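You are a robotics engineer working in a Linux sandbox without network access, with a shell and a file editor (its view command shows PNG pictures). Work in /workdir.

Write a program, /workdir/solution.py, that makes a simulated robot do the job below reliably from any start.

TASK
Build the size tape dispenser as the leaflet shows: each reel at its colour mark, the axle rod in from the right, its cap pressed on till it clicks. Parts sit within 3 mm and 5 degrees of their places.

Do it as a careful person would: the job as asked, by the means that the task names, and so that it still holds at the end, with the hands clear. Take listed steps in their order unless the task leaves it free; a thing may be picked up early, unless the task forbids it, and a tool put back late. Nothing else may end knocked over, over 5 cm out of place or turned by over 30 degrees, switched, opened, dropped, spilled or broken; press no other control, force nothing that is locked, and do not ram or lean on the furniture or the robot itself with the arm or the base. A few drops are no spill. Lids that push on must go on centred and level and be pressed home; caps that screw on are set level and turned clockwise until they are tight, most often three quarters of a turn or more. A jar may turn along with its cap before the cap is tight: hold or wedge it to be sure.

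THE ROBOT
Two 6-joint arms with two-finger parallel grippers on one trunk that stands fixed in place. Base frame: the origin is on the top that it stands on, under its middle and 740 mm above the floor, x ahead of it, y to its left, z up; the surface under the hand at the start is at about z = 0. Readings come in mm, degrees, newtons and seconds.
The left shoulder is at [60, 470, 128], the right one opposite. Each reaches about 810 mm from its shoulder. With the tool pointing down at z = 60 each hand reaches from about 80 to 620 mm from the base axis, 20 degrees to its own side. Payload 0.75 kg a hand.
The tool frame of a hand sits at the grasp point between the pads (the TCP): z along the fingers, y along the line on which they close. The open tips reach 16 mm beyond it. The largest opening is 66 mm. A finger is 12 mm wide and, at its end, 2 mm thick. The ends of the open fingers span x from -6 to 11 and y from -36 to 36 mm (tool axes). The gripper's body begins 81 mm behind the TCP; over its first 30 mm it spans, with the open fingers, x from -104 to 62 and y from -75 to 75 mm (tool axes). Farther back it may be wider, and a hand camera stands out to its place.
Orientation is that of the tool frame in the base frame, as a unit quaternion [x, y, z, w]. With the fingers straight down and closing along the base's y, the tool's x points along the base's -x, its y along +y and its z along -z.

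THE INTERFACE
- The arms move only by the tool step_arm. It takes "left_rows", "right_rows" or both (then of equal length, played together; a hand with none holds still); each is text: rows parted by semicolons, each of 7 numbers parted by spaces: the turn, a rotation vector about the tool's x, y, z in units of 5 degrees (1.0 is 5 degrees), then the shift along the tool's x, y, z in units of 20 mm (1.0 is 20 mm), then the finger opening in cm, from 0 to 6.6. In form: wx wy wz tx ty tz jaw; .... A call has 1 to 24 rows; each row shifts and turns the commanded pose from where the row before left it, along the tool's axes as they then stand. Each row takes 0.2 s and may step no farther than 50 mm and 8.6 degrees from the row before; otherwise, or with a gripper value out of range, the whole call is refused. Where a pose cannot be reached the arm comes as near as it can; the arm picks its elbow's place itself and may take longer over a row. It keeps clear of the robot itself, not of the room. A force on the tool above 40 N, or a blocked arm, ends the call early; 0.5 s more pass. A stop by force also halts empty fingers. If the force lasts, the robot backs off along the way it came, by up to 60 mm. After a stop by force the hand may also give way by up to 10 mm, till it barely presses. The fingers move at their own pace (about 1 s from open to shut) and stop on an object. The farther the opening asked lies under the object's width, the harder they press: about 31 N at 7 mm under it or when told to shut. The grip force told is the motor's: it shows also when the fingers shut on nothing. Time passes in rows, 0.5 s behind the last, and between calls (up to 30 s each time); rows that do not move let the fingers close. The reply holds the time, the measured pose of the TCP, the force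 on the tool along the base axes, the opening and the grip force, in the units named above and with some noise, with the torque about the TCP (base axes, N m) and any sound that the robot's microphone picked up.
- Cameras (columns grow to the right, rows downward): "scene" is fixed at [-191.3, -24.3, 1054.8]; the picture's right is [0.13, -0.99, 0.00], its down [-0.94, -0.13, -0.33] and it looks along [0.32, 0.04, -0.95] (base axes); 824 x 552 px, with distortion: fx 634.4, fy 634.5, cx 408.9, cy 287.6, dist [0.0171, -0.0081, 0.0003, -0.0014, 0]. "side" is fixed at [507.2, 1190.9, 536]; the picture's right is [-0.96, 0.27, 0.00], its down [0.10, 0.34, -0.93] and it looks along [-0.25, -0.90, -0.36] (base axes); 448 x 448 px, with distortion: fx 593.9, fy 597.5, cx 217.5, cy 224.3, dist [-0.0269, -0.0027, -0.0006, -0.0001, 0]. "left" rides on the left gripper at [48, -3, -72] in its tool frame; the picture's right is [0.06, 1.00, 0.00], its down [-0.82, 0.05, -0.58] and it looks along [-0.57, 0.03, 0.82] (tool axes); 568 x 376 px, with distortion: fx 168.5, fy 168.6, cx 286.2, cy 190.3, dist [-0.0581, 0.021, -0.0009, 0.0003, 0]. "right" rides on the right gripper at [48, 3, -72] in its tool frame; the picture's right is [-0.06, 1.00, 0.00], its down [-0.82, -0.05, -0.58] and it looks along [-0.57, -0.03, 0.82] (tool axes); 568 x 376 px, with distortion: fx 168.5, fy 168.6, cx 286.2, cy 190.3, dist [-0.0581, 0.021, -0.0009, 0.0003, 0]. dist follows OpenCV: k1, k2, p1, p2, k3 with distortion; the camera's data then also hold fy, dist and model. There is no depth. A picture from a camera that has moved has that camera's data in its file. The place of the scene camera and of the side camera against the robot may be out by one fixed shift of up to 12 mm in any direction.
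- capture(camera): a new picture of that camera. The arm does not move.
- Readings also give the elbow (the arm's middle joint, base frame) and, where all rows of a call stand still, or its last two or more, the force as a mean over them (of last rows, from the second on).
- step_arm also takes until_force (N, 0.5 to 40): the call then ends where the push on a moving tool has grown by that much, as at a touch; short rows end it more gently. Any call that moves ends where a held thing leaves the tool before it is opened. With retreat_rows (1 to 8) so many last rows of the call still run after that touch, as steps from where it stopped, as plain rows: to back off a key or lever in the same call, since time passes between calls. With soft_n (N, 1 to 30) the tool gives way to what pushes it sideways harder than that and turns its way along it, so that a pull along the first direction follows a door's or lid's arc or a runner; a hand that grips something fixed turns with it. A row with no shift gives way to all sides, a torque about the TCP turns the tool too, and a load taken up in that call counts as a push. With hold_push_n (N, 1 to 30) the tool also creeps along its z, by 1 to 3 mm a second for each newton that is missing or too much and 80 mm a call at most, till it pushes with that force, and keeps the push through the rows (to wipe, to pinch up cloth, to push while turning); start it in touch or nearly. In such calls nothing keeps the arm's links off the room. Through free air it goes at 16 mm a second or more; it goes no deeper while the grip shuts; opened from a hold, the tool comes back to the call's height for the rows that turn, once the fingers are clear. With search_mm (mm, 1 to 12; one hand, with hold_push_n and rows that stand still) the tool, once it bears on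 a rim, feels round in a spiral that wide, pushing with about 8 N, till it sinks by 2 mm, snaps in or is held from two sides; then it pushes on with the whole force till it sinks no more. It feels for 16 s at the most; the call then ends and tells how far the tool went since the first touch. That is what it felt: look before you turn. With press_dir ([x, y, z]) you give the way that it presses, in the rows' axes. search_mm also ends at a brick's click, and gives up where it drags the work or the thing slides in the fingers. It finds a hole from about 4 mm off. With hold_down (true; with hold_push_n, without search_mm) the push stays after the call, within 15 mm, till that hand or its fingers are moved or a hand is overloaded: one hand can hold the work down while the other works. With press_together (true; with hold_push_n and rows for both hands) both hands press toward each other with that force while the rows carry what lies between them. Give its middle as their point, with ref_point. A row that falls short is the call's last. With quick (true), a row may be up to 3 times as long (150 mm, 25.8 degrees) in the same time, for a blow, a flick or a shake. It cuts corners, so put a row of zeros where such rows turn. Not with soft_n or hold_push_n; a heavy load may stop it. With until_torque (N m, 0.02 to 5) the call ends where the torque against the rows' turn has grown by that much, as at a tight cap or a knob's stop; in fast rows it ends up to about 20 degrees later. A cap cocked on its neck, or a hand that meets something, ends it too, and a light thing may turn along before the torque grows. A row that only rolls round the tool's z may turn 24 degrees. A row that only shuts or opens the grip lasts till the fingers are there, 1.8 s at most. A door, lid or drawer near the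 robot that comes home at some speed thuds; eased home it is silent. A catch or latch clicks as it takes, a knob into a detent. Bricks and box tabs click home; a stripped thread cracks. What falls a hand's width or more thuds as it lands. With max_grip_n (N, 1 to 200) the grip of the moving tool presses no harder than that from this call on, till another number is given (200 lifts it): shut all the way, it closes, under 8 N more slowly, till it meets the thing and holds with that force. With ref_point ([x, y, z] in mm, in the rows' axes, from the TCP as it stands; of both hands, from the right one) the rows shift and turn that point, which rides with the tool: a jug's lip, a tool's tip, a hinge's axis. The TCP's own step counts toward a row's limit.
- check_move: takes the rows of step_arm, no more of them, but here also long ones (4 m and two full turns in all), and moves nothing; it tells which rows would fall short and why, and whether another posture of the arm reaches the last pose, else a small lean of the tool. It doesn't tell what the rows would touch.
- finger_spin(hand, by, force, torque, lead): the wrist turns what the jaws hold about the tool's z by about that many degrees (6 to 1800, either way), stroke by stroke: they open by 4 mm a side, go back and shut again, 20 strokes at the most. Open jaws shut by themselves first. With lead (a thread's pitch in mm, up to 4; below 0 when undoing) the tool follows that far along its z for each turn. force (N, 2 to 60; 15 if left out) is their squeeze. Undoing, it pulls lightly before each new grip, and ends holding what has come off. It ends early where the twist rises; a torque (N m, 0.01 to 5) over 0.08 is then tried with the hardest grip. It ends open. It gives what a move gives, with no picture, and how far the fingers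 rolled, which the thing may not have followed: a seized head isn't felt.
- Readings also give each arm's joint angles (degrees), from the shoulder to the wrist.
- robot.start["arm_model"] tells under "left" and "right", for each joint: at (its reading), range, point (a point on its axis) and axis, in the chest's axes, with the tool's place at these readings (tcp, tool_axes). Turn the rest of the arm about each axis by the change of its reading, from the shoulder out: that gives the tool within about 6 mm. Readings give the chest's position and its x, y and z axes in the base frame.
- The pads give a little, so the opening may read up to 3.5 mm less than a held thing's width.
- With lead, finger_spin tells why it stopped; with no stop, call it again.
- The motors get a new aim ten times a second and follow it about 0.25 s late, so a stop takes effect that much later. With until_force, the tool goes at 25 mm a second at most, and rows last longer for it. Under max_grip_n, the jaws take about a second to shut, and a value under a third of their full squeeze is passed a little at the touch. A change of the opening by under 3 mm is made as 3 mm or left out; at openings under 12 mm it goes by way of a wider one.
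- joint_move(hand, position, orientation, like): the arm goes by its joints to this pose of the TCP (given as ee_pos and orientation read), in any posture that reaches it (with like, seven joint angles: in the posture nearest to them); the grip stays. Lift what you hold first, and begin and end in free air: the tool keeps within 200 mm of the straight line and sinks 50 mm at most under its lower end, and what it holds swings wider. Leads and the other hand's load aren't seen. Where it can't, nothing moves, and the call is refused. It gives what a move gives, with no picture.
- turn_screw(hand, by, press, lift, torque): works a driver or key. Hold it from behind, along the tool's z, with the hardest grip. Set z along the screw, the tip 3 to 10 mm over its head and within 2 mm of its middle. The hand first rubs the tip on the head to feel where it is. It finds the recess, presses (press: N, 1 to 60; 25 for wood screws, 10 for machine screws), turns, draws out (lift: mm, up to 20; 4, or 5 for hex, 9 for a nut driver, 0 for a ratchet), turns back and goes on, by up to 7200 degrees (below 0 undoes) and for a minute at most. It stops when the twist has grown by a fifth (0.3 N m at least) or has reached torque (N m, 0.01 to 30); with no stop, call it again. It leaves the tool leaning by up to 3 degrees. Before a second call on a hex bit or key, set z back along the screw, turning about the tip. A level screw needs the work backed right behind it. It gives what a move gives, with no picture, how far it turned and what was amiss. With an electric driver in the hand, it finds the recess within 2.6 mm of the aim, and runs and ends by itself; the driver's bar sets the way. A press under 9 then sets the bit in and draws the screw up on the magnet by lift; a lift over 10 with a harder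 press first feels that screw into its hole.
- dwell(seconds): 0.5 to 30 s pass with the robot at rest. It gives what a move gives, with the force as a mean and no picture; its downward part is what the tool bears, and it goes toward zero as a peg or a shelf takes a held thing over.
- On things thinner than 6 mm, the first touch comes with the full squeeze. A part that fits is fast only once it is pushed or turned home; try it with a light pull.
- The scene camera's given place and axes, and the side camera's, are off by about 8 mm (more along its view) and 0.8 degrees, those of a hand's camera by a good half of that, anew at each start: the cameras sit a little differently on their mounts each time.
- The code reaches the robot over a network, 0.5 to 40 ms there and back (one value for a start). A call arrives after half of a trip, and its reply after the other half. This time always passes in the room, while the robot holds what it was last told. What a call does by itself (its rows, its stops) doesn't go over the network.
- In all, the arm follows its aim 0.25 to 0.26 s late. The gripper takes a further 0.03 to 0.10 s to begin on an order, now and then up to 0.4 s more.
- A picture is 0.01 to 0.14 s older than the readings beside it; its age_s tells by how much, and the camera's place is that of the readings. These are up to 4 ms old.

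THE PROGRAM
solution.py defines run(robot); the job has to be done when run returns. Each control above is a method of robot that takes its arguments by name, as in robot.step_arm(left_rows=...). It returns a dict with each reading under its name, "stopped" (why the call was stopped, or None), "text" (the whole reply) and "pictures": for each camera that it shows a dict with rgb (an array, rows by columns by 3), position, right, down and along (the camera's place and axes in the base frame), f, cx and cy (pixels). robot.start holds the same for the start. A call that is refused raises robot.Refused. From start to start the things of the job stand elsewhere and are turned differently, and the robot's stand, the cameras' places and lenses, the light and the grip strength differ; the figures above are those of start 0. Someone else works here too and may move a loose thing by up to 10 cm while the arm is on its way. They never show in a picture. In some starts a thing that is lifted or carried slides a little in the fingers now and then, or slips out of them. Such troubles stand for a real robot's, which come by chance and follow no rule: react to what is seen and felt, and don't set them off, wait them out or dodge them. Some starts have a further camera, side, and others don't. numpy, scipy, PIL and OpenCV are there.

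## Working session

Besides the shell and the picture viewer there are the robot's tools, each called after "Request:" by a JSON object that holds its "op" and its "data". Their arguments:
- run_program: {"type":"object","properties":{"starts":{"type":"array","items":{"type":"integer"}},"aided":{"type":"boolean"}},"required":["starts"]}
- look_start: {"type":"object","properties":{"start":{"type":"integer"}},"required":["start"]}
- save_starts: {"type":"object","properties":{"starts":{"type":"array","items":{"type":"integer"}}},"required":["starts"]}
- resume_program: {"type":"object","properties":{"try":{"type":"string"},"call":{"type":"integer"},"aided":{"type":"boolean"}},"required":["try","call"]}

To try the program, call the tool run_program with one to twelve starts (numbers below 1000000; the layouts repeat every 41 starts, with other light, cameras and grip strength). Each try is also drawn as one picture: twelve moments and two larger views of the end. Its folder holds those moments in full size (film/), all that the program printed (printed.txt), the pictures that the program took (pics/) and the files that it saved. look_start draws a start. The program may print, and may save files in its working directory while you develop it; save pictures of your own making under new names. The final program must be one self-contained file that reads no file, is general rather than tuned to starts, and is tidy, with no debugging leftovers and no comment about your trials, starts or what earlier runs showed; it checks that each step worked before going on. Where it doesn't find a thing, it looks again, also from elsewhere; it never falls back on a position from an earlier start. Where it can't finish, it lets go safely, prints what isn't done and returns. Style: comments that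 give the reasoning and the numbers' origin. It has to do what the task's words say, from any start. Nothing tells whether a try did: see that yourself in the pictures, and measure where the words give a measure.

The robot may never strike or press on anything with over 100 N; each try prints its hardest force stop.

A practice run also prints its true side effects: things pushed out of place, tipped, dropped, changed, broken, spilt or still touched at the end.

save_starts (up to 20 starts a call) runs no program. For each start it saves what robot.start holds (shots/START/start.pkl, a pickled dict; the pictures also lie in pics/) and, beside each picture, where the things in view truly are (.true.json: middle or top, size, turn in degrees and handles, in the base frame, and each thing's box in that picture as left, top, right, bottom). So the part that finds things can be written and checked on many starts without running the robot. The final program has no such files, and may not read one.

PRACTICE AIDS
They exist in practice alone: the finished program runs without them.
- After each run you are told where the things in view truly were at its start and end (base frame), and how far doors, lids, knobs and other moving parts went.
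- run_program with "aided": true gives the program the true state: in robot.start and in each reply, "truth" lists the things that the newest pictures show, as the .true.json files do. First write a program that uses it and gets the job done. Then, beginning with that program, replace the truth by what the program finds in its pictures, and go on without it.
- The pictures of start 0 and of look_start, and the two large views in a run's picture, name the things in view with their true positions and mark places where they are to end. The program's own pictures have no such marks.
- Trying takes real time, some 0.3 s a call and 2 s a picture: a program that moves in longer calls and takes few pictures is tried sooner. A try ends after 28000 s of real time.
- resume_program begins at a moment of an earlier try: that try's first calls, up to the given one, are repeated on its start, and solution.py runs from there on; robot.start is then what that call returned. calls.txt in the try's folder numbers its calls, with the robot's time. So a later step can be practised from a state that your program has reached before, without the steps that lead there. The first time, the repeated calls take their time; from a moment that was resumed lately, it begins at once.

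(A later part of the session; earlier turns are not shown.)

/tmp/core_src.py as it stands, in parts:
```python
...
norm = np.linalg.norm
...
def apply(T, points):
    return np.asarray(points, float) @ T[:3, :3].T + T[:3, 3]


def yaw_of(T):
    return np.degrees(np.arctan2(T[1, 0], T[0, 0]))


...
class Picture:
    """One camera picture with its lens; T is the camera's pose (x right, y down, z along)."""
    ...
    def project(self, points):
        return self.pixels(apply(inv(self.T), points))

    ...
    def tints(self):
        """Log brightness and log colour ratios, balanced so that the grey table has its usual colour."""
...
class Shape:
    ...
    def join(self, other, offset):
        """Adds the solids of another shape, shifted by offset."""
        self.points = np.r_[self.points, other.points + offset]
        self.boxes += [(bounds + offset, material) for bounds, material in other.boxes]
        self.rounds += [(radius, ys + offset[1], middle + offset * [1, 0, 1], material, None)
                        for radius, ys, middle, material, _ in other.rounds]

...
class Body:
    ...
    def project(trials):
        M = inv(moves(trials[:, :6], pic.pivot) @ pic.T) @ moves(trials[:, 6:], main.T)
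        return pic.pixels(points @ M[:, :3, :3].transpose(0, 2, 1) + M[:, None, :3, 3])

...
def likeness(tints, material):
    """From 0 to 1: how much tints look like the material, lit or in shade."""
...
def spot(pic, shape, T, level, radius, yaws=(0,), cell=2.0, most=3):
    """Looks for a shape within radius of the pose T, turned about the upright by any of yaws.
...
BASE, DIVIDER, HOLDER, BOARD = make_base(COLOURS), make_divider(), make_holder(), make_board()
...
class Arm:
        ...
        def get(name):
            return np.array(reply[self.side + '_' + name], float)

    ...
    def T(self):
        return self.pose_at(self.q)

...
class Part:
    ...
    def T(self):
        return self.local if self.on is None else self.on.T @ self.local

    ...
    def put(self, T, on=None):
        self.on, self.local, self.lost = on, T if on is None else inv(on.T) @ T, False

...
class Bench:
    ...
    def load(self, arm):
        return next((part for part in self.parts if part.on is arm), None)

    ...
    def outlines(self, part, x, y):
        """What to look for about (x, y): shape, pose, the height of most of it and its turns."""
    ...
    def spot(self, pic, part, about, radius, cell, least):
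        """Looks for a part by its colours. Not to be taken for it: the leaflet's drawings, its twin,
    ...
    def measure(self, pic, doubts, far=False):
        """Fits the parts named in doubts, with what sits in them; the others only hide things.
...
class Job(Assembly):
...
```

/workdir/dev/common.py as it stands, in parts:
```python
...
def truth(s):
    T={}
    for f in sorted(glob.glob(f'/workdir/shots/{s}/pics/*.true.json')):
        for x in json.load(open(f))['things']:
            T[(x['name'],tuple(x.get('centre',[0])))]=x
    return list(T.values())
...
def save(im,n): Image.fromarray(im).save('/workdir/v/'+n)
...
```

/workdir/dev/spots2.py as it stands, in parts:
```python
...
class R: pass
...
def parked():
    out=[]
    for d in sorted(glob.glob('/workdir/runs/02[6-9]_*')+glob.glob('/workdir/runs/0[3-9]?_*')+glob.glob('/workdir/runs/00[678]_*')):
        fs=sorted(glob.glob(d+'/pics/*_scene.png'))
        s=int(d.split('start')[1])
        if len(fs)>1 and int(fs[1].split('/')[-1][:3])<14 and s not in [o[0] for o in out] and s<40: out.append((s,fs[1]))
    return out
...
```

```bash
cd /workdir; cat src/80*
```

```text
# ---------------------------------------------------------------------------
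# The leaflet's steps
# ---------------------------------------------------------------------------

def end_grasps(tilts, past, preferred=0):
    """For a round part that stands on end: from all sides, tilted from its axis. With a tilt
    below 0 the camera is on the low side. The fingertips reach this far past its middle."""
    return [(((tilt - preferred) / 60) ** 2, inv(LYING) @ turn('z', yaw) @ turn('y', tilt) @ DOWN @ shift(-3, 0, past - 16))
            for tilt in tilts for yaw in range(0, 360, 20)]


def side_grasp(y, side, tilt, past, x=3.0):
    """For a round part that lies level: from above, y along it, the camera toward -side * y."""
    return shift(y=y) @ turn('z', 90 * side) @ turn('y', tilt) @ DOWN @ shift(-x, 0, past - 16)


def slant_of(part):
    """The tilt of the hand that holds a round part, counted as in end_grasps."""
    x, _, z = part.local[:3, 1] * -np.sign(part.local[2, 1])
    return np.degrees(np.arctan2(x, -z))


def all_round(T):
    return [turn('z', yaw) @ T for yaw in range(0, 360, 30)]


REEL_GRASP = side_grasp(0, 1, 0, 2.5, 0.5)
SLANT = -46                 # a hand so tilted from a part's axis clears the table with it upright and level
FINGERTIPS = (-3, 0, 16)    # the corner that leads when the shut fingers push
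FULL = TIP - KNOB           # how deep the rod goes in
IN_SLOT = (2, 1, 2.5, 1.5, 2, 0.5)
BAR_IN_HAND = (0.3, 2, 1, 2, 0, 0.7)


class Assembly(Bench):
    def goal(self, part, x=0.0, y=0.0, z=0.0):
        """The pose of the hand that holds a part this far from its place."""
        return self.base.T @ shift(x, y, z) @ part.place @ inv(part.local)

    def offset(self, part):
        """How far a part is from its place: mm along and degrees about the base's axes."""
        T = inv(self.base.T @ part.place) @ part.T
        if part.shape is not DIVIDER:
            T = spun(T @ turn('z', 180 * (T[1, 1] < 0)), UP)
        return pose_step(T)

    def grasp(self, arm, part, G, doubt, aside=0.0):
        """Takes hold of a part that sits in the holder, on the board or in the base."""
        self.use(arm)
        arm.jaw = min(part.width + 20, OPEN)
        self.travel(arm, arm.within_reach(shift(z=38) @ part.T @ shift(y=aside) @ G))
        seen = self.see(arm, part.on, part, doubt)
        arm.line(arm.within_reach(shift(z=38) @ part.T @ G))
        try:
            self.take(arm, part, part.T @ G)
        except Trouble:
            if not seen:
                part.lose()
            raise

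    def draw(self, arm):
        """Lifts a part out of its slot or its notches, slowly while they still guide it."""
        start = arm.T
        arm.line(shift(z=8) @ start, 3, touching=True)
        arm.line(arm.within_reach(shift(z=22) @ start), 6)

    def let_go(self, arm, part, opening, place):
        arm.line(arm.T, touching=True)      # takes the push off
        arm.grip(opening)
        part.put(self.base.T @ place, self.base)

    def align(self, arm, part, place, points, doubt):
        """Brings the points of the held part to within 2.5 mm of where place() puts them, by sight."""
        for _ in range(4):
            self.see(arm, self.base, part, doubt)
            T, points_in_hand = place() @ inv(part.local), apply(part.local, points)
            if arm.miss(T, points_in_hand, UP) < 2.5:
                break
            arm.settle(T, 1.5, points_in_hand)
        return points_in_hand

    # ----- dividers -----

    def divider_grasp(self, arm, places):
        """How to hold a divider so that the arm reaches it at all these places, with the cost.

        The hand leans toward the robot, in the divider's plane: the arm reaches
        farther so, and the camera sees the near edge down to the slot.
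        """
        grasps = [(((lean - 18) / 35) ** 2, shift(z=29) @ turn('y', -lean) @ DOWN @ shift(x=-2))
                  for lean in (0, 9, 18, 27, 36)]
        return best_of((cost + sum(self.strain(arm, T @ G) for T in places), G) for cost, G in grasps)

    def slot(self, y, height=0.0):
        return self.base.T @ shift(AXLE_X, y, AXLE_Z + height)

    def insert_divider(self, arm, part, y):
        """Lowers the held divider into a slot, whose mouth lies 10.5 mm above its floor."""
        def goal(height, off=(0, 0)):
            return self.slot(y, height) @ shift(*off) @ inv(part.local)

        def height():
            return apply(inv(self.slot(y)), part.T[:3, 3])[2]

        self.travel(arm, arm.within_reach(goal(30)))
        # The slot's chamfers take it from 1.3 mm off, which the arm misses now and then.
        for off in ((0, 0), (0, 0), (0, 1), (0, -1), (1.5, 0), (-1.5, 0), (0, 1.8), (0, -1.8)):
            feet = self.align(arm, part, lambda: self.slot(y, 20), [(-50, 0, -40), (50, 0, -40)],
                              (2, 0.3, 1.5, 0.4, 1.5, 0.4))
            arm.line(goal(17.5, off))
            arm.settle(goal(15, off), 0.9, feet)
            arm.line(goal(9.5, off), 3, touching=True)
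            # Each press also slides it back over the slot from wherever it has strayed to.
            for _ in range(3):
                note('miss', pose_step(inv(self.slot(y)) @ part.T))
                if height() > 7:
                    arm.press(goal(height() - 2, off), -3 * UP, feet.mean(0))
            if height() < 8:
                break
            arm.line(goal(20))
        else:
            raise Trouble('the divider does not enter its slot')
        for _ in range(2):
            arm.press(goal(max(height() - 5, 0), off), -4 * UP, feet.mean(0))
        note('down', pose_step(inv(self.slot(y)) @ part.T), arm.force)
        self.let_go(arm, part, 24, shift(AXLE_X, y, AXLE_Z))
        self.lift(arm, 38, 12)

    def seat_divider(self, part):
        """The dividers lie on the left. Those for slots beyond the left arm's reach are
        stood in a nearer slot, and the right arm takes them on from there."""
        if self.rod.on is self.base:
            raise Trouble('a divider sits askew on the rod')
        y = part.place[1, 3]
        taken = [other.place[1, 3] for other in self.dividers if other.on is self.base and other is not part]
        free = sorted(set(SLOTS) - set(taken), key=lambda s: abs(s - y))

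        def stops(arm):
            return [s for s in free
                    if s == y or self.divider_grasp(self.other(arm), [self.slot(s), self.slot(y)])[0] < np.inf]

        for _ in range(2):
            if part.on not in self.arms:
                plans = [(*self.divider_grasp(arm, [part.T, self.slot(s)]), arm, s) for arm in self.arms for s in stops(arm)]
                cost, G, arm, _ = best_of((cost + abs(s - y), G, arm, s) for cost, G, arm, s in plans)
                if cost == np.inf:
                    raise Trouble('no arm reaches both the divider and its slot')
                # Seen edge on, a divider does not show how high or askew it sits.
                self.grasp(arm, part, G, IN_SLOT, 40 * arm.sign)
                self.draw(arm)
            arm = part.on
            stop = max(stops(arm), key=lambda s: min(arm.room(self.slot(s) @ inv(part.local)), -1.5))
            self.insert_divider(arm, part, stop)
            if stop == y:
                break

    # ----- reels -----

    def fetch_slanted(self, arm, part):
        """Takes a part that stands on end with the hand slanted, so that a quarter turn lays
        its axis level. If there is no room for that, it is first carried to a free place."""
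        height = part.shape.points[:, 1].max()
        slanted = end_grasps([SLANT], height - 7, SLANT)
        anyhow = end_grasps([0, -15, 15, -30, 30, SLANT], height - 6.5)
        if part.on is None and self.choose(arm, part, slanted)[0] > 2.0:
            self.fetch(min(self.arms, key=lambda a: self.choose(a, part, anyhow)[0]), part, anyhow)
        if part.on is not None and (part.on is not arm or abs(slant_of(part) - SLANT) > 10):
            helper = part.on
            self.set_down(helper, part, (190, 260 * arm.sign) if arm is helper else (170, 70),
                          all_round(turn('x', -90 * np.sign(part.local[2, 1]))),
                          lambda P: self.choose(arm, part, slanted, pose(P[:3, 3]) @ LYING)[0])
            part.put(pose(part.T[:3, 3]) @ LYING)
            self.lift(helper, 40, 12)
        if part.on is None:
            self.fetch(arm, part, slanted)

    def stand_reel(self, arm, part):
        """Stands the held reel on the table and, with the open fingers keeping it from
        rolling off, swings the hand upright about it and takes it again."""
        G = REEL_GRASP
        self.set_down(arm, part, (200, 230 * arm.sign), all_round(np.eye(4)),
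                      lambda P: self.effort(arm, [P @ inv(part.local), P @ G], OPEN))
        arm.line(shift(z=2) @ part.T @ G, 14, about=inv(G)[:3, 3])
        if not self.look_at(arm.picture(), part, (4, 2, 1.5, 1, 0, 3)):
            part.lose()
            raise Trouble('the %s did not stand' % part.name)
        self.take(arm, part, part.T @ G)
        self.lift(arm, 25)

    def upright_hold(self, arm, part):
        """The best way to hold a reel in its bay: the cost, and the reel's pose there. The fingers
        pass before and behind the reel; the hand may lean a little toward the robot for more reach."""
        poses = [self.base.T @ part.place @ turn('y', -lean) @ turn('z', yaw) for lean in (0, 8, 16) for yaw in (0, 180)]
        return best_of((self.effort(arm, [shift(z=25) @ P @ REEL_GRASP], OPEN, self.parts) + (1 - P[2, 2]) * 15, P)
                       for P in poses)

    def seat_reel(self, part):
        arm = min(self.arms, key=lambda a: self.upright_hold(a, part)[0] + 0.3 * (a is self.left))
        if part.on is self.base:
            return self.centre_reel(arm, part)
        if part.on is None and not part.flat:
            grasps = [(0, turn('z', yaw) @ REEL_GRASP) for yaw in (0, 180)]
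            arm = min(self.arms, key=lambda a: self.upright_hold(a, part)[0] + self.choose(a, part, grasps)[0])
            self.fetch(arm, part, grasps)
        if part.on is None or abs(slant_of(part)) < 70:
            self.fetch_slanted(arm, part)
        arm = part.on
        # A reel is the same from both ends, so its y may be counted either way.
        part.local = part.local @ turn('z', 180 * (part.local[0, 1] * inv(REEL_GRASP)[0, 1] < 0))
        if abs(slant_of(part)) < 70:
            self.stand_reel(arm, part)

        def place(height):
            return shift(z=height) @ self.upright_hold(arm, part)[1]

        # At 70 mm the reel is just above the dividers; at 25 it hangs between them, still clear of the ribs.
        self.use(arm)
        self.travel(arm, arm.within_reach(place(72) @ inv(part.local)))
        self.see(arm, self.base, part, IN_HAND)
        arm.settle(arm.within_reach(place(68) @ inv(part.local)), 1.5, [part.local[:3, 3]])
        self.approach(arm, place(25) @ inv(part.local))
        self.see(arm, self.base, part, IN_HAND)
        self.lower(arm, part, place(-1))
        self.let_go(arm, part, OPEN, part.place)
        self.lift(arm, 45)

    def centre_reel(self, arm, part):
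        """Slides a reel along its ribs to the middle of its bay; the rod may be through it."""
        if any(roller.on is self.base for roller in self.rollers):
            raise Trouble('the %s is off its mark, under the rollers' % part.name)
        P = self.upright_hold(arm, part)[1]
        part.put(pose(part.T[:3, 3], P[:3, :3]), self.base)
        self.grasp(arm, part, REEL_GRASP, (1, 2, 1, 2, 0, 2))
        arm.settle(self.upright_hold(arm, part)[1] @ inv(part.local), 0.6, [part.local[:3, 3]])
        self.let_go(arm, part, OPEN, part.place)
        self.lift(arm, 45)

    # ----- the rod and its cap -----

    def depth_of_rod(self):
        """How far the rod's tip is past the right divider's outer face."""
        return self.offset(self.rod)[1] + FULL

    def watch(self):
        """The left hand looks down on the base, to tell if it gives way to the rod."""
        self.left.jaw = OPEN
        self.travel(self.left, self.base.T @ shift(AXLE_X, FACE + 45, 85) @ side_grasp(0, 1, 25, 0))
        self.see(self.left, self.base)

    def start_rod(self, part):
        """Threads the rod through three dividers: with less, its knob's weight would lever one of them up."""
        arm = self.right
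        if part.on is not arm:
            places = [self.base.T @ shift(y=depth - FULL) @ part.place for depth in (-8, 124)]
            grasps = [(sum(self.strain(arm, P @ G) for P in places), G)
                      for G in (side_grasp(0, 1, tilt, 5.5) for tilt in (-18, -24, -12))]
            if part.on is None:
                self.fetch(arm, part, grasps)
            else:
                G = best_of((cost + self.effort(arm, [part.T @ G], 26, [part]), G) for cost, G in grasps)[1]
                self.grasp(arm, part, G, IN_NOTCHES)
                self.draw(arm)

        def goal(depth, off):
            # An offset that finds the first hole makes up for a tilt in the fingers, which counts less farther in.
            x, z = np.multiply(off, 1 - max(depth, 0) / TIP)
            return self.goal(part, x, depth - FULL, z - 1)

        def push(depth, off):
            """Whether the rod goes in that far. Where it is blocked, the base slides away instead."""
            before = self.base.T
            arm.line(goal(depth, off), 6, touching=True)
            self.see(self.left, self.base)
            note('pushed', depth, self.depth_of_rod(), self.offset(part), 'base', pose_step(inv(before) @ self.base.T), arm.force)
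            return self.depth_of_rod() > depth - 6.5 and (inv(before) @ self.base.T)[1, 3] < 3

        self.travel(arm, self.goal(part, 0, -20 - FULL))
        self.watch()
        # The countersink takes the tip from 3.5 mm off. Rather too low than too high: a divider
        # lifts a low rod into line, but a high rod lifts the divider.
        for off in ((0, -1), (0, -4), (0, 2), (3, -1), (-3, -1), (2.5, -4), (-2.5, -4), (0, -7), (0, 5)):
            self.look_at(arm.picture(), part, BAR_IN_HAND)
            arm.settle(goal(-6, off), 0.9, [apply(part.local, (0, TIP, 0))], self.base.T[:3, 1])
            if push(14, off) and push(30, off):
                break
            arm.line(goal(-14, off), 8)
        else:
            raise Trouble('the rod does not find the first hole')
        for hole, depth in ((42, 56), (56, 76), (84, 98), (98, 124)):
            for nudge in ((0, 0), (0, -2), (0, 2), (2, 0), (-2, 0)):
                if push(depth, np.add(off, nudge)):
                    break
                arm.line(goal(hole - 8, off), 6, touching=True)
            else:
                raise Trouble('the rod is blocked %d mm in' % hole)
        self.let_go(arm, part, 34, shift(y=self.depth_of_rod() - FULL) @ part.place)
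        self.lift(arm, 32, 12)

    def behind_knob(self, depth):
        """The right hand with its shut fingertips on the middle of the knob, the rod being that far in."""
        return self.base.T @ shift(y=depth - FULL) @ self.rod.place @ side_grasp(KNOB_END, 1, -38, 0, FINGERTIPS[0])

    def seat_rod(self, part):
        """Pushes the knob home with the shut fingertips, which leaves the rod free to find the last holes."""
        arm = self.right
        if part.on is not self.base:
            self.start_rod(part)
        arm.jaw = 0
        self.travel(arm, shift(z=12) @ self.behind_knob(self.depth_of_rod() - 18))
        self.watch()
        if not self.see(arm, self.base, part, (0.4, 4, 1, 0.7, 0, 0.2)):
            raise Trouble('the rod is not seen in the dividers')
        arm.settle(self.behind_knob(self.depth_of_rod() - 5), 1.5, [FINGERTIPS])
        for depth in (140, 160, FULL - 8, FULL + 1):
            if depth > self.depth_of_rod():
                arm.line(self.behind_knob(depth), 6, touching=True)
                self.see(self.left, self.base)
                short = apply(inv(self.base.T @ part.place) @ arm.T, FINGERTIPS)[1] - KNOB_END
                part.put(self.base.T @ shift(y=min(short, 0)) @ part.place, self.base)
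                note('pushed', depth, self.depth_of_rod(), arm.force)
                if self.depth_of_rod() < depth - 7:
                    raise Trouble('the rod is blocked %d mm in' % self.depth_of_rod())
        arm.line(self.behind_knob(FULL - 12), 8)

    def press_together(self, force, goals, points):
        """Both hands go to their goals while a push toward each other, along the rod, builds up or fades."""
        rows = {}
        for arm, T, point in zip(self.arms, goals, points):
            aims = arm.pressing(T, -arm.sign * force * self.base.T[:3, 1], point, 4)
            rows[arm.side + '_rows'], arm.aim = arm.rows(aims), aims[-1]
        reply = self.robot.step_arm(**rows)
        for arm in self.arms:
            arm.read(reply)
            if reply['stopped']:
                arm.aim, arm.bent = arm.q.copy(), np.zeros(6)
        return not reply['stopped']

    def squeeze(self, left):
        """Presses the cap and the knob together, harder and harder, till the cap snaps on.

        It snaps only if it is centred on the pin within a millimetre or two, so what the
        hands drift off the rod's line under the load is made good at every step.
        """
        along, starts = self.base.T[:3, 1], (left, self.right.T)
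        points, trims = (self.cap.local[:3, 3], FINGERTIPS), np.zeros((2, 3))
        # It takes about 12 N; with the joints' friction, more than 24 would set off the robot's stop.
        for force in (4, 7, 10, 13, 16, 20, 24):
            moved = np.array([apply(arm.T, p) - apply(T, p) for arm, T, p in zip(self.arms, starts, points)])
            due = np.outer([(moved[0] - moved[1]) @ along, 0], along)
            trims += 0.5 * (due - moved)
            went_on = self.press_together(force, [shift(*d) @ T for d, T in zip(due + trims, starts)], points)
            note('squeeze', force, self.left.force, self.right.force, moved.ravel())
            if not went_on or self.snapped() or norm(moved - due, axis=1).max() > 6:
                break
        self.press_together(0, [arm.T for arm in self.arms], points)

    def snapped(self):
        return any('snap' in sound or 'click' in sound for sound in self.left.heard + self.right.heard)

    def seat_cap(self, part):
        """The left hand presses the cap on while the right backs the knob."""
        arm = self.left
        if part.on is self.base:
            raise Trouble('the cap does not sit right')
        self.fetch_slanted(arm, part)
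        checkpoint(self, 'capheld')

        def gap():
            self.see(arm, self.base, part, (0.4, 2, 2, 3, 0, 1))
            note('cap', self.offset(part), 'hold', pose_step(part.local)[:3])
            return self.offset(part)[1]

        self.travel(arm, self.goal(part, y=24))
        self.right.jaw = 0
        self.travel(self.right, shift(z=12) @ self.behind_knob(FULL - 16))
        self.left.heard.clear()
        self.right.heard.clear()
        for x, z in ((0, 0), (0, 0), (0, 0), (0, 1.5), (0, -1.5), (1.5, 0), (-1.5, 0), (0, 0), (0, 3), (0, -3)):
            self.right.line(self.behind_knob(FULL - 10))
            self.see(self.right, self.base)
            self.right.settle(self.behind_knob(FULL - 6), 1.0, [FINGERTIPS])
            self.right.line(self.behind_knob(FULL), 3, touching=True)
            gap()
            # The pin goes 12 mm into the cap, so a cap that gets nearer than that has it inside.
            arm.settle(self.goal(part, x, 15.5, z), 0.7, [part.local[:3, 3]], self.base.T[:3, 1])
            arm.line(self.goal(part, x, 6, z), 3, touching=True)
            y = gap()
            if y < 9.5:
                self.squeeze(self.goal(part, x / 2, y, z / 2))
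            if self.snapped():
                break
            arm.line(self.goal(part, y=20), 5)
        else:
            raise Trouble('the cap does not snap on')
        arm.grip(44)
        part.put(self.base.T @ part.place, self.base)
        self.right.line(self.behind_knob(FULL - 15), 8)
        arm.line(arm.T @ shift(z=-30), 10)

    # ----- rollers -----

    def seat_roller(self, part):
        """Lays a roller in a row of notches, gripping it over one of the two middle bays."""
        def place(height):
            return self.base.T @ shift(z=height) @ part.place

        def grasps(arm):
            for y in (21, -21):
                for side in (1, -1):
                    for tilt in (0, -15, -30, -42, 15, 30):
                        G = side_grasp(y, side, tilt, 4.5)
                        # The nearer collar should be in the picture, to show how far the roller has slid.
                        collar = apply(inv(G @ arm.mount), (0, -95 * side, 0))
                        cost = self.effort(arm, [place(16) @ G], 24, [part]) + (collar[1] < -collar[2]) + (tilt / 90) ** 2
                        yield from ((cost, turn('z', flip) @ G) for flip in (0, 180))

        if part.on not in self.arms:
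            options = {arm: list(grasps(arm)) for arm in self.arms}
            # In the base, the fingers' room has been reckoned already, with the roller lifted.
            at = part.T if part.on is not self.base else shift(z=16) @ part.T
            cost, G, arm = best_of((*self.choose(arm, part, options[arm], at), arm) for arm in self.arms)
            if cost == np.inf:
                raise Trouble('there is no way to hold the roller')
            if part.on is None:
                self.fetch(arm, part, options[arm])
            else:
                self.grasp(arm, part, G, IN_NOTCHES)
                self.draw(arm)
        arm = part.on
        part.local = min((part.local @ turn('z', flip) for flip in (0, 180)), key=lambda local: min(
            (norm(pose_step(local @ G)[3:]) + norm(pose_step(local @ G)[:3]) + 20 * cost for cost, G in list(grasps(arm))[::2])))
        self.use(arm)
        self.travel(arm, arm.within_reach(self.goal(part, z=28)))
        # The notches are 12 mm deep, so a roller lower than 5 is in all of them.
        for x in (0, 0, 1, -1, 0, 2, -2):
            ends = self.align(arm, part, lambda: place(22), [(0, -FACE, 0), (0, FACE, 0)], BAR_IN_HAND)
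            arm.settle(self.goal(part, x, 0, 16.5), 1.0, ends)
            arm.line(self.goal(part, x, 0, 5), 3, touching=True)
            note('miss', self.offset(part))
            arm.press(self.goal(part, x, 0, 2), -2.5 * UP, (0, 0, 12))
            note('down', self.offset(part))
            if self.offset(part)[2] < 5:
                break
            arm.line(self.goal(part, z=22))
        else:
            raise Trouble('the roller does not enter the notches')
        self.let_go(arm, part, 22, part.place)
        self.lift(arm, 30)
```

```bash
cd /workdir; cat src/90*; cat dev/debug.py dev/run1.py dev/spots2.py dev/off.py dev/resume.sh
```

```text
# ---------------------------------------------------------------------------
# The whole job: each step is checked by sight, and tried again where it failed
# ---------------------------------------------------------------------------

# For each kind of part: how far off its check looks for it, and how far off it may be seen (mm and
# degrees). The limits leave the measurement's own error inside the 3 mm and 5 degrees that are asked
# for; where slots and holes hold a part, they only have to tell a seated part from one that is not.
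CHECKS = dict(divider=(IN_SLOT, (2.5, 3.5, 2.8, 5.5, 2.5, 3)),
              reel=((1.5, 3, 1.5, 2, 0, 2), (2.5, 2, 3, 4, 180, 4)),
              rod=((0.7, 3, 0.7, 0.3, 0, 0.3), (3, 3, 3, 3, 180, 3)),
              cap=((1, 3, 1, 2, 0, 2), (3, 3, 3, 6, 180, 6)),
              roller=((0.4, 3, 1.5, 0.7, 0, 0.2), (2, 2.6, 4, 3, 180, 3)))
MOST_TRIES = 6


class Job(Assembly):
    def steps(self):
        """The parts in the leaflet's order, each with its place and the step that puts it there."""
        reels = [self.reels[colour] for colour in self.colours]
        # The reels rest on their ribs and the rod in its holes, a little under the holes' middle.
        yield from ((part, shift(AXLE_X, y, AXLE_Z), self.seat_divider) for part, y in zip(self.dividers, SLOTS))
        yield from ((part, shift(AXLE_X, y, AXLE_Z - 0.4), self.seat_reel) for part, y in zip(reels, BAYS))
        yield self.rod, shift(AXLE_X, -FACE - KNOB, AXLE_Z - 0.4), self.seat_rod
        yield self.cap, shift(AXLE_X, FACE + 12, AXLE_Z - 0.5), self.seat_cap
        yield from ((part, shift(x, 0, NOTCH_Z), self.seat_roller) for part, x in zip(self.rollers, NOTCHES))

    def sits(self, part):
        """Looks from above whether a part is in its place."""
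        kind = part.name.split()[-1]
        doubt, limits = CHECKS[kind]
        x, y = part.place[:2, 3]
        # A divider and the two ends are seen from the side; a reel's faces show best edge on.
        views = dict(divider=(y + 45, y - 45), reel=(y,), rod=(-FACE - 35,), cap=(FACE + 35,), roller=(0,))[kind]
        options = [(self.strain(arm, T) + norm((T - arm.T)[:3, 3]) / 100 + ((lean - 18) / 35) ** 2, arm, T)
                   for arm in self.arms for y in views for lean in (0, 18, 36)
                   for T in [self.base.T @ shift(x + 8, y, OVERHEAD + 20) @ turn('y', -lean) @ DOWN]]
        cost, arm, T = best_of(options)
        if cost == np.inf:
            raise Trouble('no hand gets a view of the %s' % part.name)
        self.use(arm)
        arm.jaw = OPEN
        self.travel(arm, T)
        seen = self.see(arm, self.base, part, doubt)
        note('check', part.name, seen, self.offset(part))
        if not seen or (np.abs(self.offset(part)) > limits).any():
            return False
        part.put(self.base.T @ shift(y=self.offset(part)[1] * (kind != 'divider')) @ part.place, self.base)
        return True

    def back_off(self, arm):
        """After a trouble: sees what the hand still holds, and frees it from what it touches."""
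        arm.read(self.robot.dwell(seconds=1.5))
        load = self.load(arm)
        if load is not None and arm.gap < load.width / 2:
            note('DROPPED', load.name, load.T[:3, 3])
            load.lose()
            arm.grip(30)
        elif load is None and arm.jaw == 0 and arm.gap > 3:
            arm.grip(arm.gap + 14)
        elif load in (self.rod, self.cap):
            x, y, z = self.offset(load)[:3]
            out = 25 - y if load is self.cap else -20 - FULL - y
            if np.hypot(x, z) < 15 and out * arm.sign > 0:
                arm.line(shift(*out * self.base.T[:3, 1]) @ arm.T, 6, touching=True)

    def build(self):
        tries, troubled = {}, True
        while True:
            part = None
            try:
                if troubled:
                    for arm in self.arms:
                        self.back_off(arm)
                    self.survey()
                    troubled = False
                steps = []
                for other, other.place, step in self.steps():
                    # One that is in the base but will not come right does not hold up the rest.
                    if not other.seated and (other.on is not self.base or tries.get(other, 0) < MOST_TRIES):
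                        steps.append((other, step))
                if not steps:
                    return
                # What is in a hand comes first.
                part, step = min(steps, key=lambda entry: entry[0].on not in self.arms)
                for needed in (self.base, part, part.on):
                    if getattr(needed, 'lost', False):
                        raise Trouble('the %s is nowhere to be seen' % needed.name)
                if part.on is not self.base or not self.sits(part):
                    step(part)
                    if part is self.cap:
                        # The rod can drag a reel along, and the rollers will shut the reels in.
                        for reel in self.reels.values():
                            reel.seated = False
                    if not self.sits(part):
                        raise Trouble('the %s does not sit right' % part.name)
                part.seated = True
                checkpoint(self, part.name.split()[0])
            except (Trouble, self.robot.Refused) as trouble:
                note('TROUBLE', trouble)
                tries[part], troubled = tries.get(part, 0) + 1, True
                if tries[part] >= MOST_TRIES and (part is None or part.on is not self.base):
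                    raise
                # Whatever went wrong may have upset what was done before.
                for other in self.parts:
                    other.seated = False

    def finish(self):
        """Lays down what the hands still hold, and takes them out of the way."""
        for arm in self.arms:
            try:
                self.back_off(arm)
                load = self.load(arm)
                if load is not None:
                    self.set_down(arm, load, (200, 230 * arm.sign), all_round(pose(axes=load.T[:3, :3])))
                    self.lift(arm, 40)
                self.park(arm)
            except (Trouble, self.robot.Refused) as trouble:
                print('The %s hand could not be put away: %s.' % (arm.side, trouble))


def run(robot):
    job = Job(robot)
    try:
        job.build()
    except (Trouble, robot.Refused) as trouble:
        print('Giving up: %s.' % trouble)
    job.finish()
    undone = [part.name for part in job.parts if part.width and not part.seated]
    print('Not seen in place: %s.' % ', '.join(undone) if undone else 'The dispenser is built.')


# ---- development only ----
import pickle, time, os
from PIL import Image
np.set_printoptions(precision=2, suppress=True, linewidth=220)
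DEV = dict(n=0, calls=0, time=0, truth=None)
def note(*a):
    print('[%d %ds]' % (DEV['calls'], DEV['time']), *[('%.2f' % x if isinstance(x, (float, np.floating)) else x) for x in a], flush=True)
def trace(tag, pics, bodies, ground='table'):
    pics = pics if isinstance(pics, list) else [pics]
    DEV['n'] += 1
    os.makedirs('tr', exist_ok=True)
    names = {id(v): k for k, v in globals().items() if isinstance(v, Shape)}
    names.update({id(v): 'REELS["%s"]' % k for k, v in REELS.items()})
    def on(b): return None if b.on is None else ('p', pics.index(b.on)) if b.on in pics else ('b', bodies.index(b.on)) if b.on in bodies else None
    pickle.dump(dict(tag=tag, ground=ground, pics=[{k: v for k, v in p.__dict__.items() if k not in ('features', '_tints', 'blind', 'rgb')} | dict(blind=np.packbits(p.blind), png=cv2.imencode('.png', p.rgb)[1]) for p in pics],
                     bodies=[dict(shape=names.get(id(b.shape)) or b.shape.__dict__, T=b.T, sigma=b.sigma, used=b.used, on=on(b), seen=b.seen, match=b.match) for b in bodies], truth=DEV['truth']), open('tr/%03d.pkl' % DEV['n'], 'wb'))
    note('  #%d' % DEV['n'], tag, ' '.join('%s%d/%d' % (names.get(id(b.shape), '?').replace('REELS["', '')[:3], b.seen, 100*b.match) for b in bodies if b.used and b.seen))
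class Spy:
    def __init__(self, robot): self._r = robot; self.start = robot.start; self.Refused = robot.Refused
    def __getattr__(self, name):
        f = getattr(self._r, name)
        def call(**k):
            r = f(**k); DEV['calls'] += 1
            DEV['time'] = r.get('time', DEV['time'])
            if r.get('truth'): DEV['truth'] = r['truth']
            extra = {a: b for a, b in r.items() if not a.startswith(('left_', 'right_', 'chest', 'left joints', 'right joints')) and a not in ('text', 'time', 'truth', 'pictures', 'stops so far') and b}
            if extra: note('   reply', name, extra)
            return r
        return call
def checkpoint(job, tag):
    r = job.robot
    job.robot = None
    for a in job.arms: a.robot = None; a.reply = {k: v for k, v in a.reply.items() if k not in ('pictures', 'truth')}
    names = {id(v): k for k, v in globals().items() if isinstance(v, Shape)}
    names.update({id(v): 'REELS["%s"]' % k for k, v in REELS.items()})
    import io
    class P(pickle.Pickler):
        def persistent_id(self, o):
            if isinstance(o, Shape) and id(o) in names: return names[id(o)]
            if isinstance(o, type) and o.__name__ in ('Job', 'Arm', 'Part', 'Shape'): return o.__name__
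    f = io.BytesIO(); P(f, 2).dump(job)
    open('cp_%04d_%s.pkl' % (DEV['calls'], tag), 'wb').write(f.getvalue())
    job.robot = r
    for a in job.arms: a.robot = r
    note('checkpoint', tag)
def restore(robot, data):
    import io, base64
    class U(pickle.Unpickler):
        def persistent_load(self, name): return eval(name)
    job = U(io.BytesIO(base64.b64decode(data))).load()
    job.robot = robot
    for a in job.arms:
        a.robot = robot
        if not hasattr(a, 'heard'): a.heard = []
    if 'patch' in globals(): patch(job)
    return job
import sys
class Quiet:
    """Notes go to a file, so the tool's reply stays short."""
    def __init__(self): self.f=open('log.txt','w')
    def write(self,s): self.f.write(s); self.f.flush()
    def flush(self): pass
def note(*a):
    if 'log' not in DEV: DEV['log']=Quiet()
    print('[%d %ds]' % (DEV['calls'], DEV['time']), *[('%.2f' % x if isinstance(x, (float, np.floating)) else x) for x in a], file=DEV['log'])
    if a[0] in ('TROUBLE',): print('[%d]' % DEV['calls'], *a)
def truths():
    return '; '.join('%s %s y%d t%d'%(e['name'].split()[-1],np.array(e['centre']).astype(int),e.get('yaw',0),e.get('tilt',0)) for e in DEV['truth'] or [] if e['name'].split()[-1] not in ('shorts','t-shirt','leaflet'))
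_Job=Job
def run(robot):
    robot=Spy(robot)
    job=restore(robot,STATE) if 'STATE' in globals() else Job(robot)
    try:
        job.build()
    except (Trouble, robot.Refused) as trouble:
        print('Giving up: %s.' % trouble)
    job.finish()
    undone = [part.name for part in job.parts if part.width and not part.seated]
    print('Not seen in place: %s.' % ', '.join(undone) if undone else 'The dispenser is built.', DEV['calls'], DEV['time'])
    r=robot.capture(camera='scene'); r=robot.dwell(seconds=0.5)
    if r.get('truth'): pickle.dump(r['truth'],open('end.pkl','wb'))
from off import *
from common import load,truth
import sys,json,glob
from PIL import Image
class R: pass
LOG=[]
core.note=lambda *a: LOG.append(a)
def getpic(f):
    d=json.load(open(f[:-4]+'.json'));d['rgb']=np.array(Image.open(f).convert('RGB'));return d
def parked():
    out=[]
    for d in sorted(glob.glob('/workdir/runs/02[6-9]_*')+glob.glob('/workdir/runs/0[3-9]?_*')+glob.glob('/workdir/runs/00[678]_*')):
        fs=sorted(glob.glob(d+'/pics/*_scene.png'))
        s=int(d.split('start')[1])
        if len(fs)>1 and int(fs[1].split('/')[-1][:3])<14 and s not in [o[0] for o in out] and s<40: out.append((s,fs[1]))
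    return out
if __name__=='__main__':
  for s,f in parked():
    r=R();r.start=load(s);job=Job(r);t0=time.time()
    pic=Picture({**r.start['pictures']['scene'],'rgb':np.array(Image.open(f).convert('RGB'))});tr=truth(s)
    job.leaflet.put(find_leaflet(pic));out=[]
    for part in job.parts[:3]:
        LOG.clear();cell,least=(3.5,0.1)
        ok=job.spot(pic,part,part.T[:2,3],260,cell,least)
        key=dict(base='base',holder='divider',board='board',cap='cap').get(part.name,'reel')
        P=np.array([t['centre'][:2] for t in tr if t['name'].endswith(key)])
        if key=='divider': P=P.mean(0)[None]
        d=norm(P-part.T[:2,3],axis=1).min() if len(P) else -1
        out.append('%s d%d %s'%(part.name,d,[f[0] for f in LOG[-1][2]]))
    print(s,f[-28:],'; '.join(out),flush=True)
"""offline helpers: load a checkpoint"""
from core import *
import core,pickle,io,time
np.set_printoptions(precision=2, suppress=True, linewidth=220)
def note(*a): print(*a)
core.note=note; core.trace=lambda *a,**k:None
def loadcp(path):
    class U(pickle.Unpickler):
        def persistent_load(self, name): return eval(name,core.__dict__)
    return U(open(path,'rb')).load()
def why(job,arm,T,gap,ignore=()):
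    points = hand_points(gap); margins = np.where(points[:, 2] > -25, 2.5, 7.0); points=apply(T,points)
    r={'table':(points[:,2]-margins).min()}
    for p in job.parts+job.fixtures:
        if p not in ignore and p.on is not arm: r[p.name]=min(r.get(p.name,999),(p.shape.distance(apply(inv(p.T),points),30)-margins).min())
    return {k:round(float(v),1) for k,v in r.items() if v<16}
#!/bin/bash
# resume.sh extra.py checkpoint.pkl
cd /workdir; dev/build.sh $1; echo "STATE = '$(base64 -w0 $2)'" >> solution.py; echo "DEV['calls'] = $((10#$(basename $2 | cut -d_ -f2)))" >> solution.py
```

```bash
cd /workdir/dev; cat core.py | head -20; time python spots2.py
```

```text
import glob,types,sys
src=''.join(open(f).read() for f in sorted(glob.glob('/workdir/src/[1-9]*.py')))
open('/tmp/core_src.py','w').write(src)
exec(compile(src,'/tmp/core_src.py','exec'),globals())
def overlay(pic,bodies,sc=3,box=None,ground='table',gain=1.3):
    owner,points,across,step=visible_edges(pic,bodies,ground)
    uv=pic.project(points);off,w=nearest_edges(pic,uv,across,step,1.5)
    if box is None:
        lo=np.maximum(uv.min(0)-15,0).astype(int);hi=np.minimum(uv.max(0)+15,[pic.width,pic.height]).astype(int)
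    else: lo=np.array(box[:2]);hi=np.array(box[2:])
    im=cv2.resize(pic.rgb[lo[1]:hi[1],lo[0]:hi[0]],None,fx=sc,fy=sc,interpolation=cv2.INTER_CUBIC)
    im=np.ascontiguousarray((255*(im/255.)**(1/gain)).astype(np.uint8))
    for p,o,k in zip((uv-lo+.5)*sc-.5,off,w):
        c=(0,255,0) if k>.3 and abs(o)<.9 else (255,0,255)
        cv2.circle(im,(int(p[0]*16),int(p[1]*16)),16,c,-1,cv2.LINE_AA,4)
    return im
28 8_start28/pics/004_scene.png base d6 [0.66, 0.5, 0.43]; holder d4 [0.39, 0.31, 0.3]; board d8 [0.36, 0.3, 0.3]
38 8_start38/pics/004_scene.png base d23 [0.68, 0.49, 0.42]; holder d18 [0.27, 0.23, 0.21]; board d32 [0.43, 0.31, 0.27]
6 08_start6/pics/003_scene.png base d17 [0.6, 0.47, 0.42]; holder d18 [0.42, 0.31, 0.3]; board d-1 [0.29, 0.29, 0.25]
0 26_start0/pics/006_scene.png base d0 [0.69, 0.52, 0.44]; holder d5 [0.44, 0.39, 0.38]; board d1 [0.49, 0.36, 0.36]
1 26_start1/pics/006_scene.png base d2 [0.6, 0.41, 0.37]; holder d5 [0.3, 0.28, 0.25]; board d1 [0.36, 0.31, 0.27]
11 6_start11/pics/006_scene.png base d8 [0.7, 0.44, 0.44]; holder d11 [0.39, 0.3, 0.24]; board d8 [0.39, 0.31, 0.29]
16 6_start16/pics/006_scene.png base d11 [0.68, 0.45, 0.42]; holder d11 [0.46, 0.39, 0.35]; board d10 [0.41, 0.31, 0.3]
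2 26_start2/pics/006_scene.png base d10 [0.57, 0.38, 0.38]; holder d11 [0.33, 0.31, 0.24]; board d51 [0.3, 0.29, 0.25]
4 26_start4/pics/006_scene.png base d13 [0.7, 0.5, 0.45]; holder d15 [0.43, 0.29, 0.29]; board d16 [0.46, 0.35, 0.33]
9 26_start9/pics/006_scene.png base d18 [0.54, 0.36, 0.35]; holder d13 [0.4, 0.35, 0.3]; board d16 [0.36, 0.29, 0.29]
real	1m23.684s
user	1m20.506s
sys	0m3.295s
```

```bash
cd /workdir/dev; cat > /tmp/a.py <<'E'
import sys; sys.path.insert(0,'/workdir/dev')
from spots2 import *
ims=[]
for s,f in parked():
    if s not in (2,6,38): continue
    r=R();r.start=load(s)
    pic=Picture({**r.start['pictures']['scene'],'rgb':np.array(Image.open(f).convert('RGB'))})
    t=pic.tints()
    box=(slice(60,400),slice(100,760))
    a=pic.rgb[box]
    b=np.stack([likeness(t,'board'),likeness(t,'ply'),likeness(t,'rack')],-1)[box]
    ims.append(np.hstack([a,(b*255).astype(np.uint8)]))
Image.fromarray(np.vstack(ims)).save('/workdir/v/a.png')
E
python /tmp/a.py
```

```text
(no output)
```

View /workdir/v/a.png

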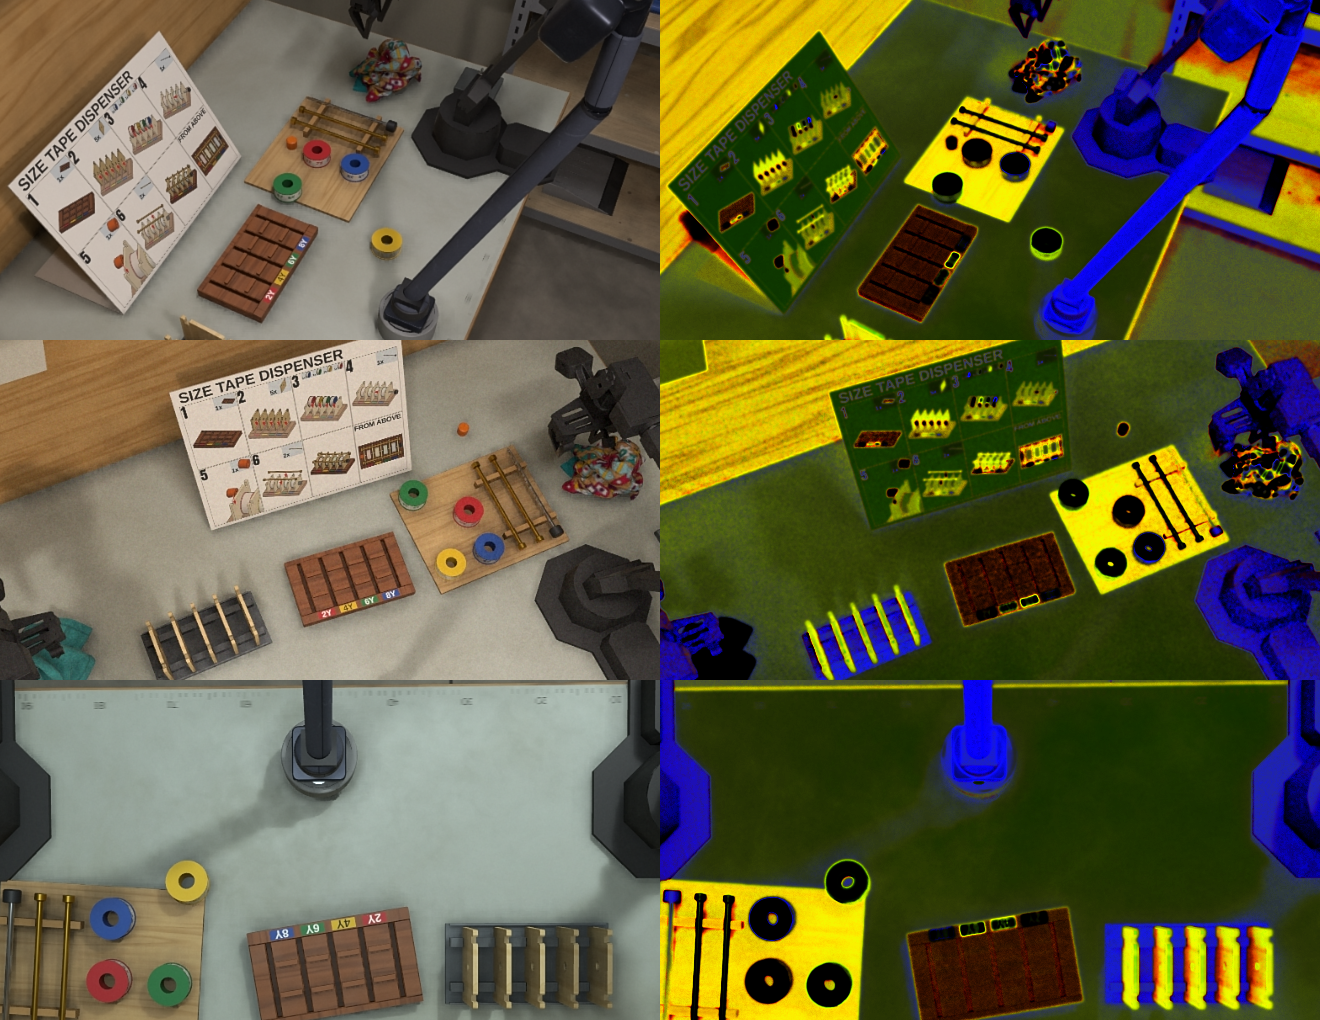

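```bash
cd /workdir/dev; cat > /tmp/a.py <<'E'
import sys; sys.path.insert(0,'/workdir/dev')
from spots2 import *
ims=[]
for s,f in parked():
    if s not in (2,6): continue
    r=R();r.start=load(s);job=Job(r)
    pic=Picture({**r.start['pictures']['scene'],'rgb':np.array(Image.open(f).convert('RGB'))})
    tr=truth(s); print(s,[(t['name'],t['centre'],t.get('yaw')) for t in tr if 'board' in t['name']])
    im=pic.rgb.copy()
    for k,(sc,P) in enumerate(spot(pic,BOARD,job.board.T,8,260,range(-24,25,3),3.5,3)):
        print(sc,P[:2,3],yaw_of(P))
        for u,v in pic.project(apply(P,BOARD.points)).astype(int): cv2.circle(im,(u,v),0,[(255,0,0),(0,255,0),(0,0,255)][k],-1)
    ims.append(im)
Image.fromarray(np.hstack(ims)).save('/workdir/v/a.png')
E
python /tmp/a.py
```

```text
6 []
0.29475225706016067 [ 285. -286.] 0.0
0.290555885593234 [ 285. -342.] 0.0
0.25118564003336746 [ 330.5 -286. ] 0.0
2 [('reel board', [283.0, -304.0, 13.0], -94.0)]
0.30367108621604955 [ 295.5 -254.5] -3.0000000000000004
0.28977331847403015 [ 292. -314.] -6.000000000000001
0.24695604447412184 [ 295.5 -289.5] -6.000000000000001
```

View /workdir/v/a.png

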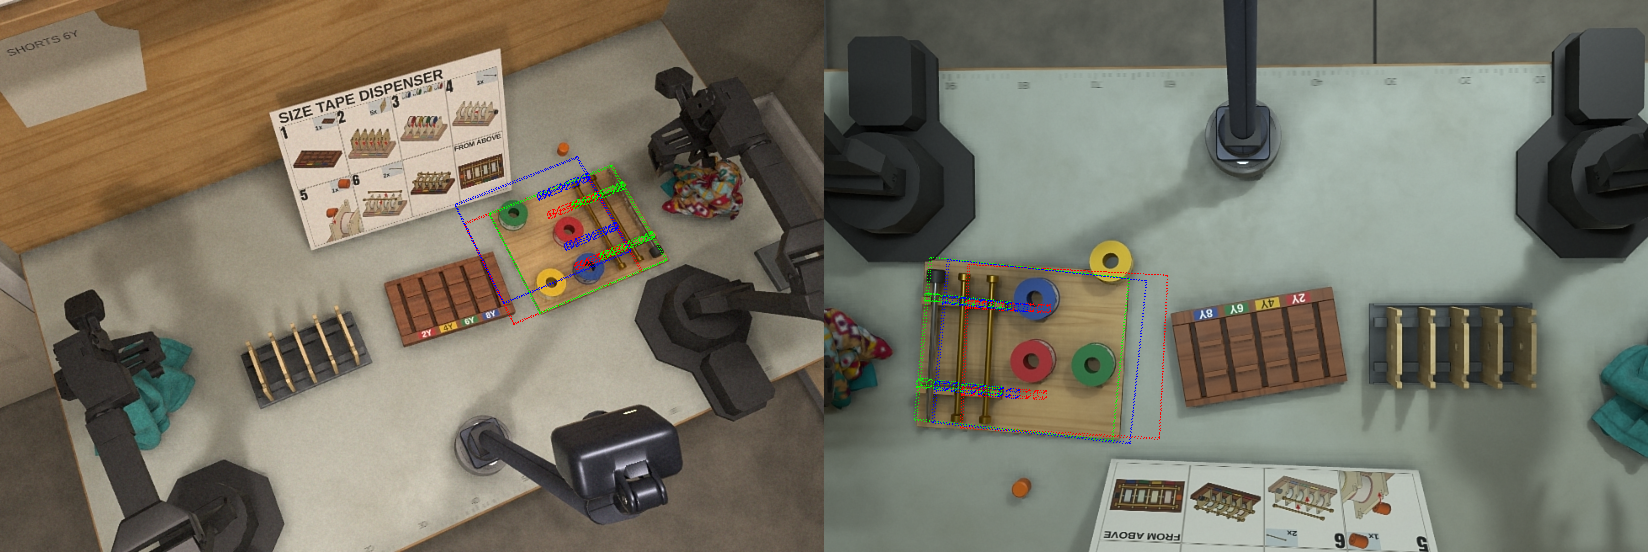

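```bash
cd /workdir/dev; cat > /tmp/a.py <<'E'
import sys; sys.path.insert(0,'/workdir/dev')
from spots2 import *
core.trace=lambda *a,**k:None
for s,f in parked():
    r=R();r.start=load(s);job=Job(r)
    pic=Picture({**r.start['pictures']['scene'],'rgb':np.array(Image.open(f).convert('RGB'))})
    tr=truth(s); out=[]
    for part in job.parts[:3]:
        key=dict(base='base',holder='divider',board='board',cap='cap').get(part.name,'reel')
        P0=np.array([t['centre'][:2] for t in tr if t['name'].endswith(key)])
        if key=='divider': P0=P0.mean(0)[None]
        (shape,T,level,yaws),=job.outlines(part,*part.T[:2,3]); o=[]
        for sc,P in spot(pic,shape,T,level,260,yaws,3.5,4):
            part.put(P); t0=time.time()
            bodies=job.measure(pic,{part:(6,6,4,0.3,0.3,3)},True)
            own=[b for p,b in bodies.items() if part in (p,p.on)]
            m=sum(b.match*b.seen for b in own)/(sum(b.seen for b in own)+10)
            d=norm(P0-bodies[part].T[:2,3],axis=1).min() if len(P0) else -1
            o.append('%.2f/%.2f d%d'%(sc,m,d))
        part.lost=True
        out.append(part.name+' '+', '.join(o))
    print(s,' | '.join(out),'%.1f'%(time.time()-t0),flush=True)
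E
python /tmp/a.py
```

```text
28 base 0.66/0.89 d6, 0.50/0.89 d6, 0.43/0.88 d6, 0.42/0.89 d6 | holder 0.39/0.90 d7, 0.31/0.68 d47, 0.30/0.89 d7, 0.29/0.68 d46 | board 0.36/0.82 d9, 0.30/0.44 d44, 0.30/0.37 d32, 0.29/0.44 d12 0.4
38 base 0.68/0.93 d14, 0.49/0.92 d14, 0.42/0.91 d17, 0.41/0.52 d26 | holder 0.27/0.60 d17, 0.23/0.58 d28, 0.21/0.53 d68, 0.20/0.26 d35 | board 0.43/0.69 d20, 0.31/0.30 d91, 0.27/0.70 d19, 0.26/0.68 d18 0.4
6 base 0.60/0.88 d19, 0.47/0.89 d19, 0.42/0.86 d16, 0.40/0.88 d19 | holder 0.42/0.91 d24, 0.31/0.67 d32, 0.30/0.64 d59, 0.26/0.91 d23 | board 0.29/0.34 d-1, 0.29/0.78 d-1, 0.25/0.18 d-1, 0.25/0.35 d-1 0.4
0 base 0.69/0.88 d2, 0.52/0.87 d3, 0.44/0.88 d1, 0.43/0.87 d2 | holder 0.44/0.92 d1, 0.39/0.70 d42, 0.38/0.69 d41, 0.35/0.91 d1 | board 0.49/0.85 d2, 0.36/0.43 d35, 0.36/0.86 d3, 0.32/0.86 d2 0.4
1 base 0.60/0.95 d3, 0.41/0.95 d3, 0.37/0.96 d3, 0.36/0.52 d45 | holder 0.30/0.92 d2, 0.28/0.13 d209, 0.25/0.13 d217, 0.24/0.68 d44 | board 0.36/0.73 d4, 0.31/0.73 d4, 0.27/0.44 d42, 0.26/0.35 d35 0.8
11 base 0.70/0.92 d8, 0.44/0.91 d8, 0.44/0.91 d8, 0.43/0.92 d8 | holder 0.39/0.89 d9, 0.30/0.69 d32, 0.24/0.53 d74, 0.22/0.12 d4 | board 0.39/0.73 d7, 0.31/0.38 d50, 0.29/0.40 d30, 0.28/0.41 d16 0.4
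16 base 0.68/0.92 d11, 0.45/0.92 d11, 0.42/0.92 d12, 0.38/0.93 d11 | holder 0.46/0.94 d13, 0.39/0.72 d32, 0.35/0.71 d53, 0.32/0.94 d13 | board 0.41/0.87 d11, 0.31/0.41 d48, 0.30/0.25 d59, 0.30/0.52 d20 0.4
2 base 0.57/0.94 d5, 0.38/0.45 d45, 0.38/0.94 d5, 0.32/0.46 d45 | holder 0.33/0.87 d2, 0.31/0.71 d42, 0.24/0.81 d3, 0.23/0.57 d84 | board 0.30/0.44 d41, 0.29/0.72 d7, 0.25/0.64 d9, 0.25/0.44 d41 0.8
4 base 0.70/0.95 d18, 0.50/0.95 d18, 0.45/0.96 d18, 0.43/0.95 d18 | holder 0.43/0.90 d18, 0.29/0.12 d37, 0.29/0.11 d71, 0.28/0.11 d3 | board 0.46/0.88 d15, 0.35/0.88 d15, 0.33/0.54 d25, 0.31/0.30 d85 0.4
9 base 0.54/0.94 d15, 0.36/0.55 d41, 0.35/0.53 d48, 0.30/0.94 d15 | holder 0.40/0.93 d16, 0.35/0.66 d50, 0.30/0.72 d38, 0.30/0.93 d16 | board 0.36/0.88 d14, 0.29/0.51 d49, 0.29/0.88 d14, 0.26/0.89 d14 0.7
```

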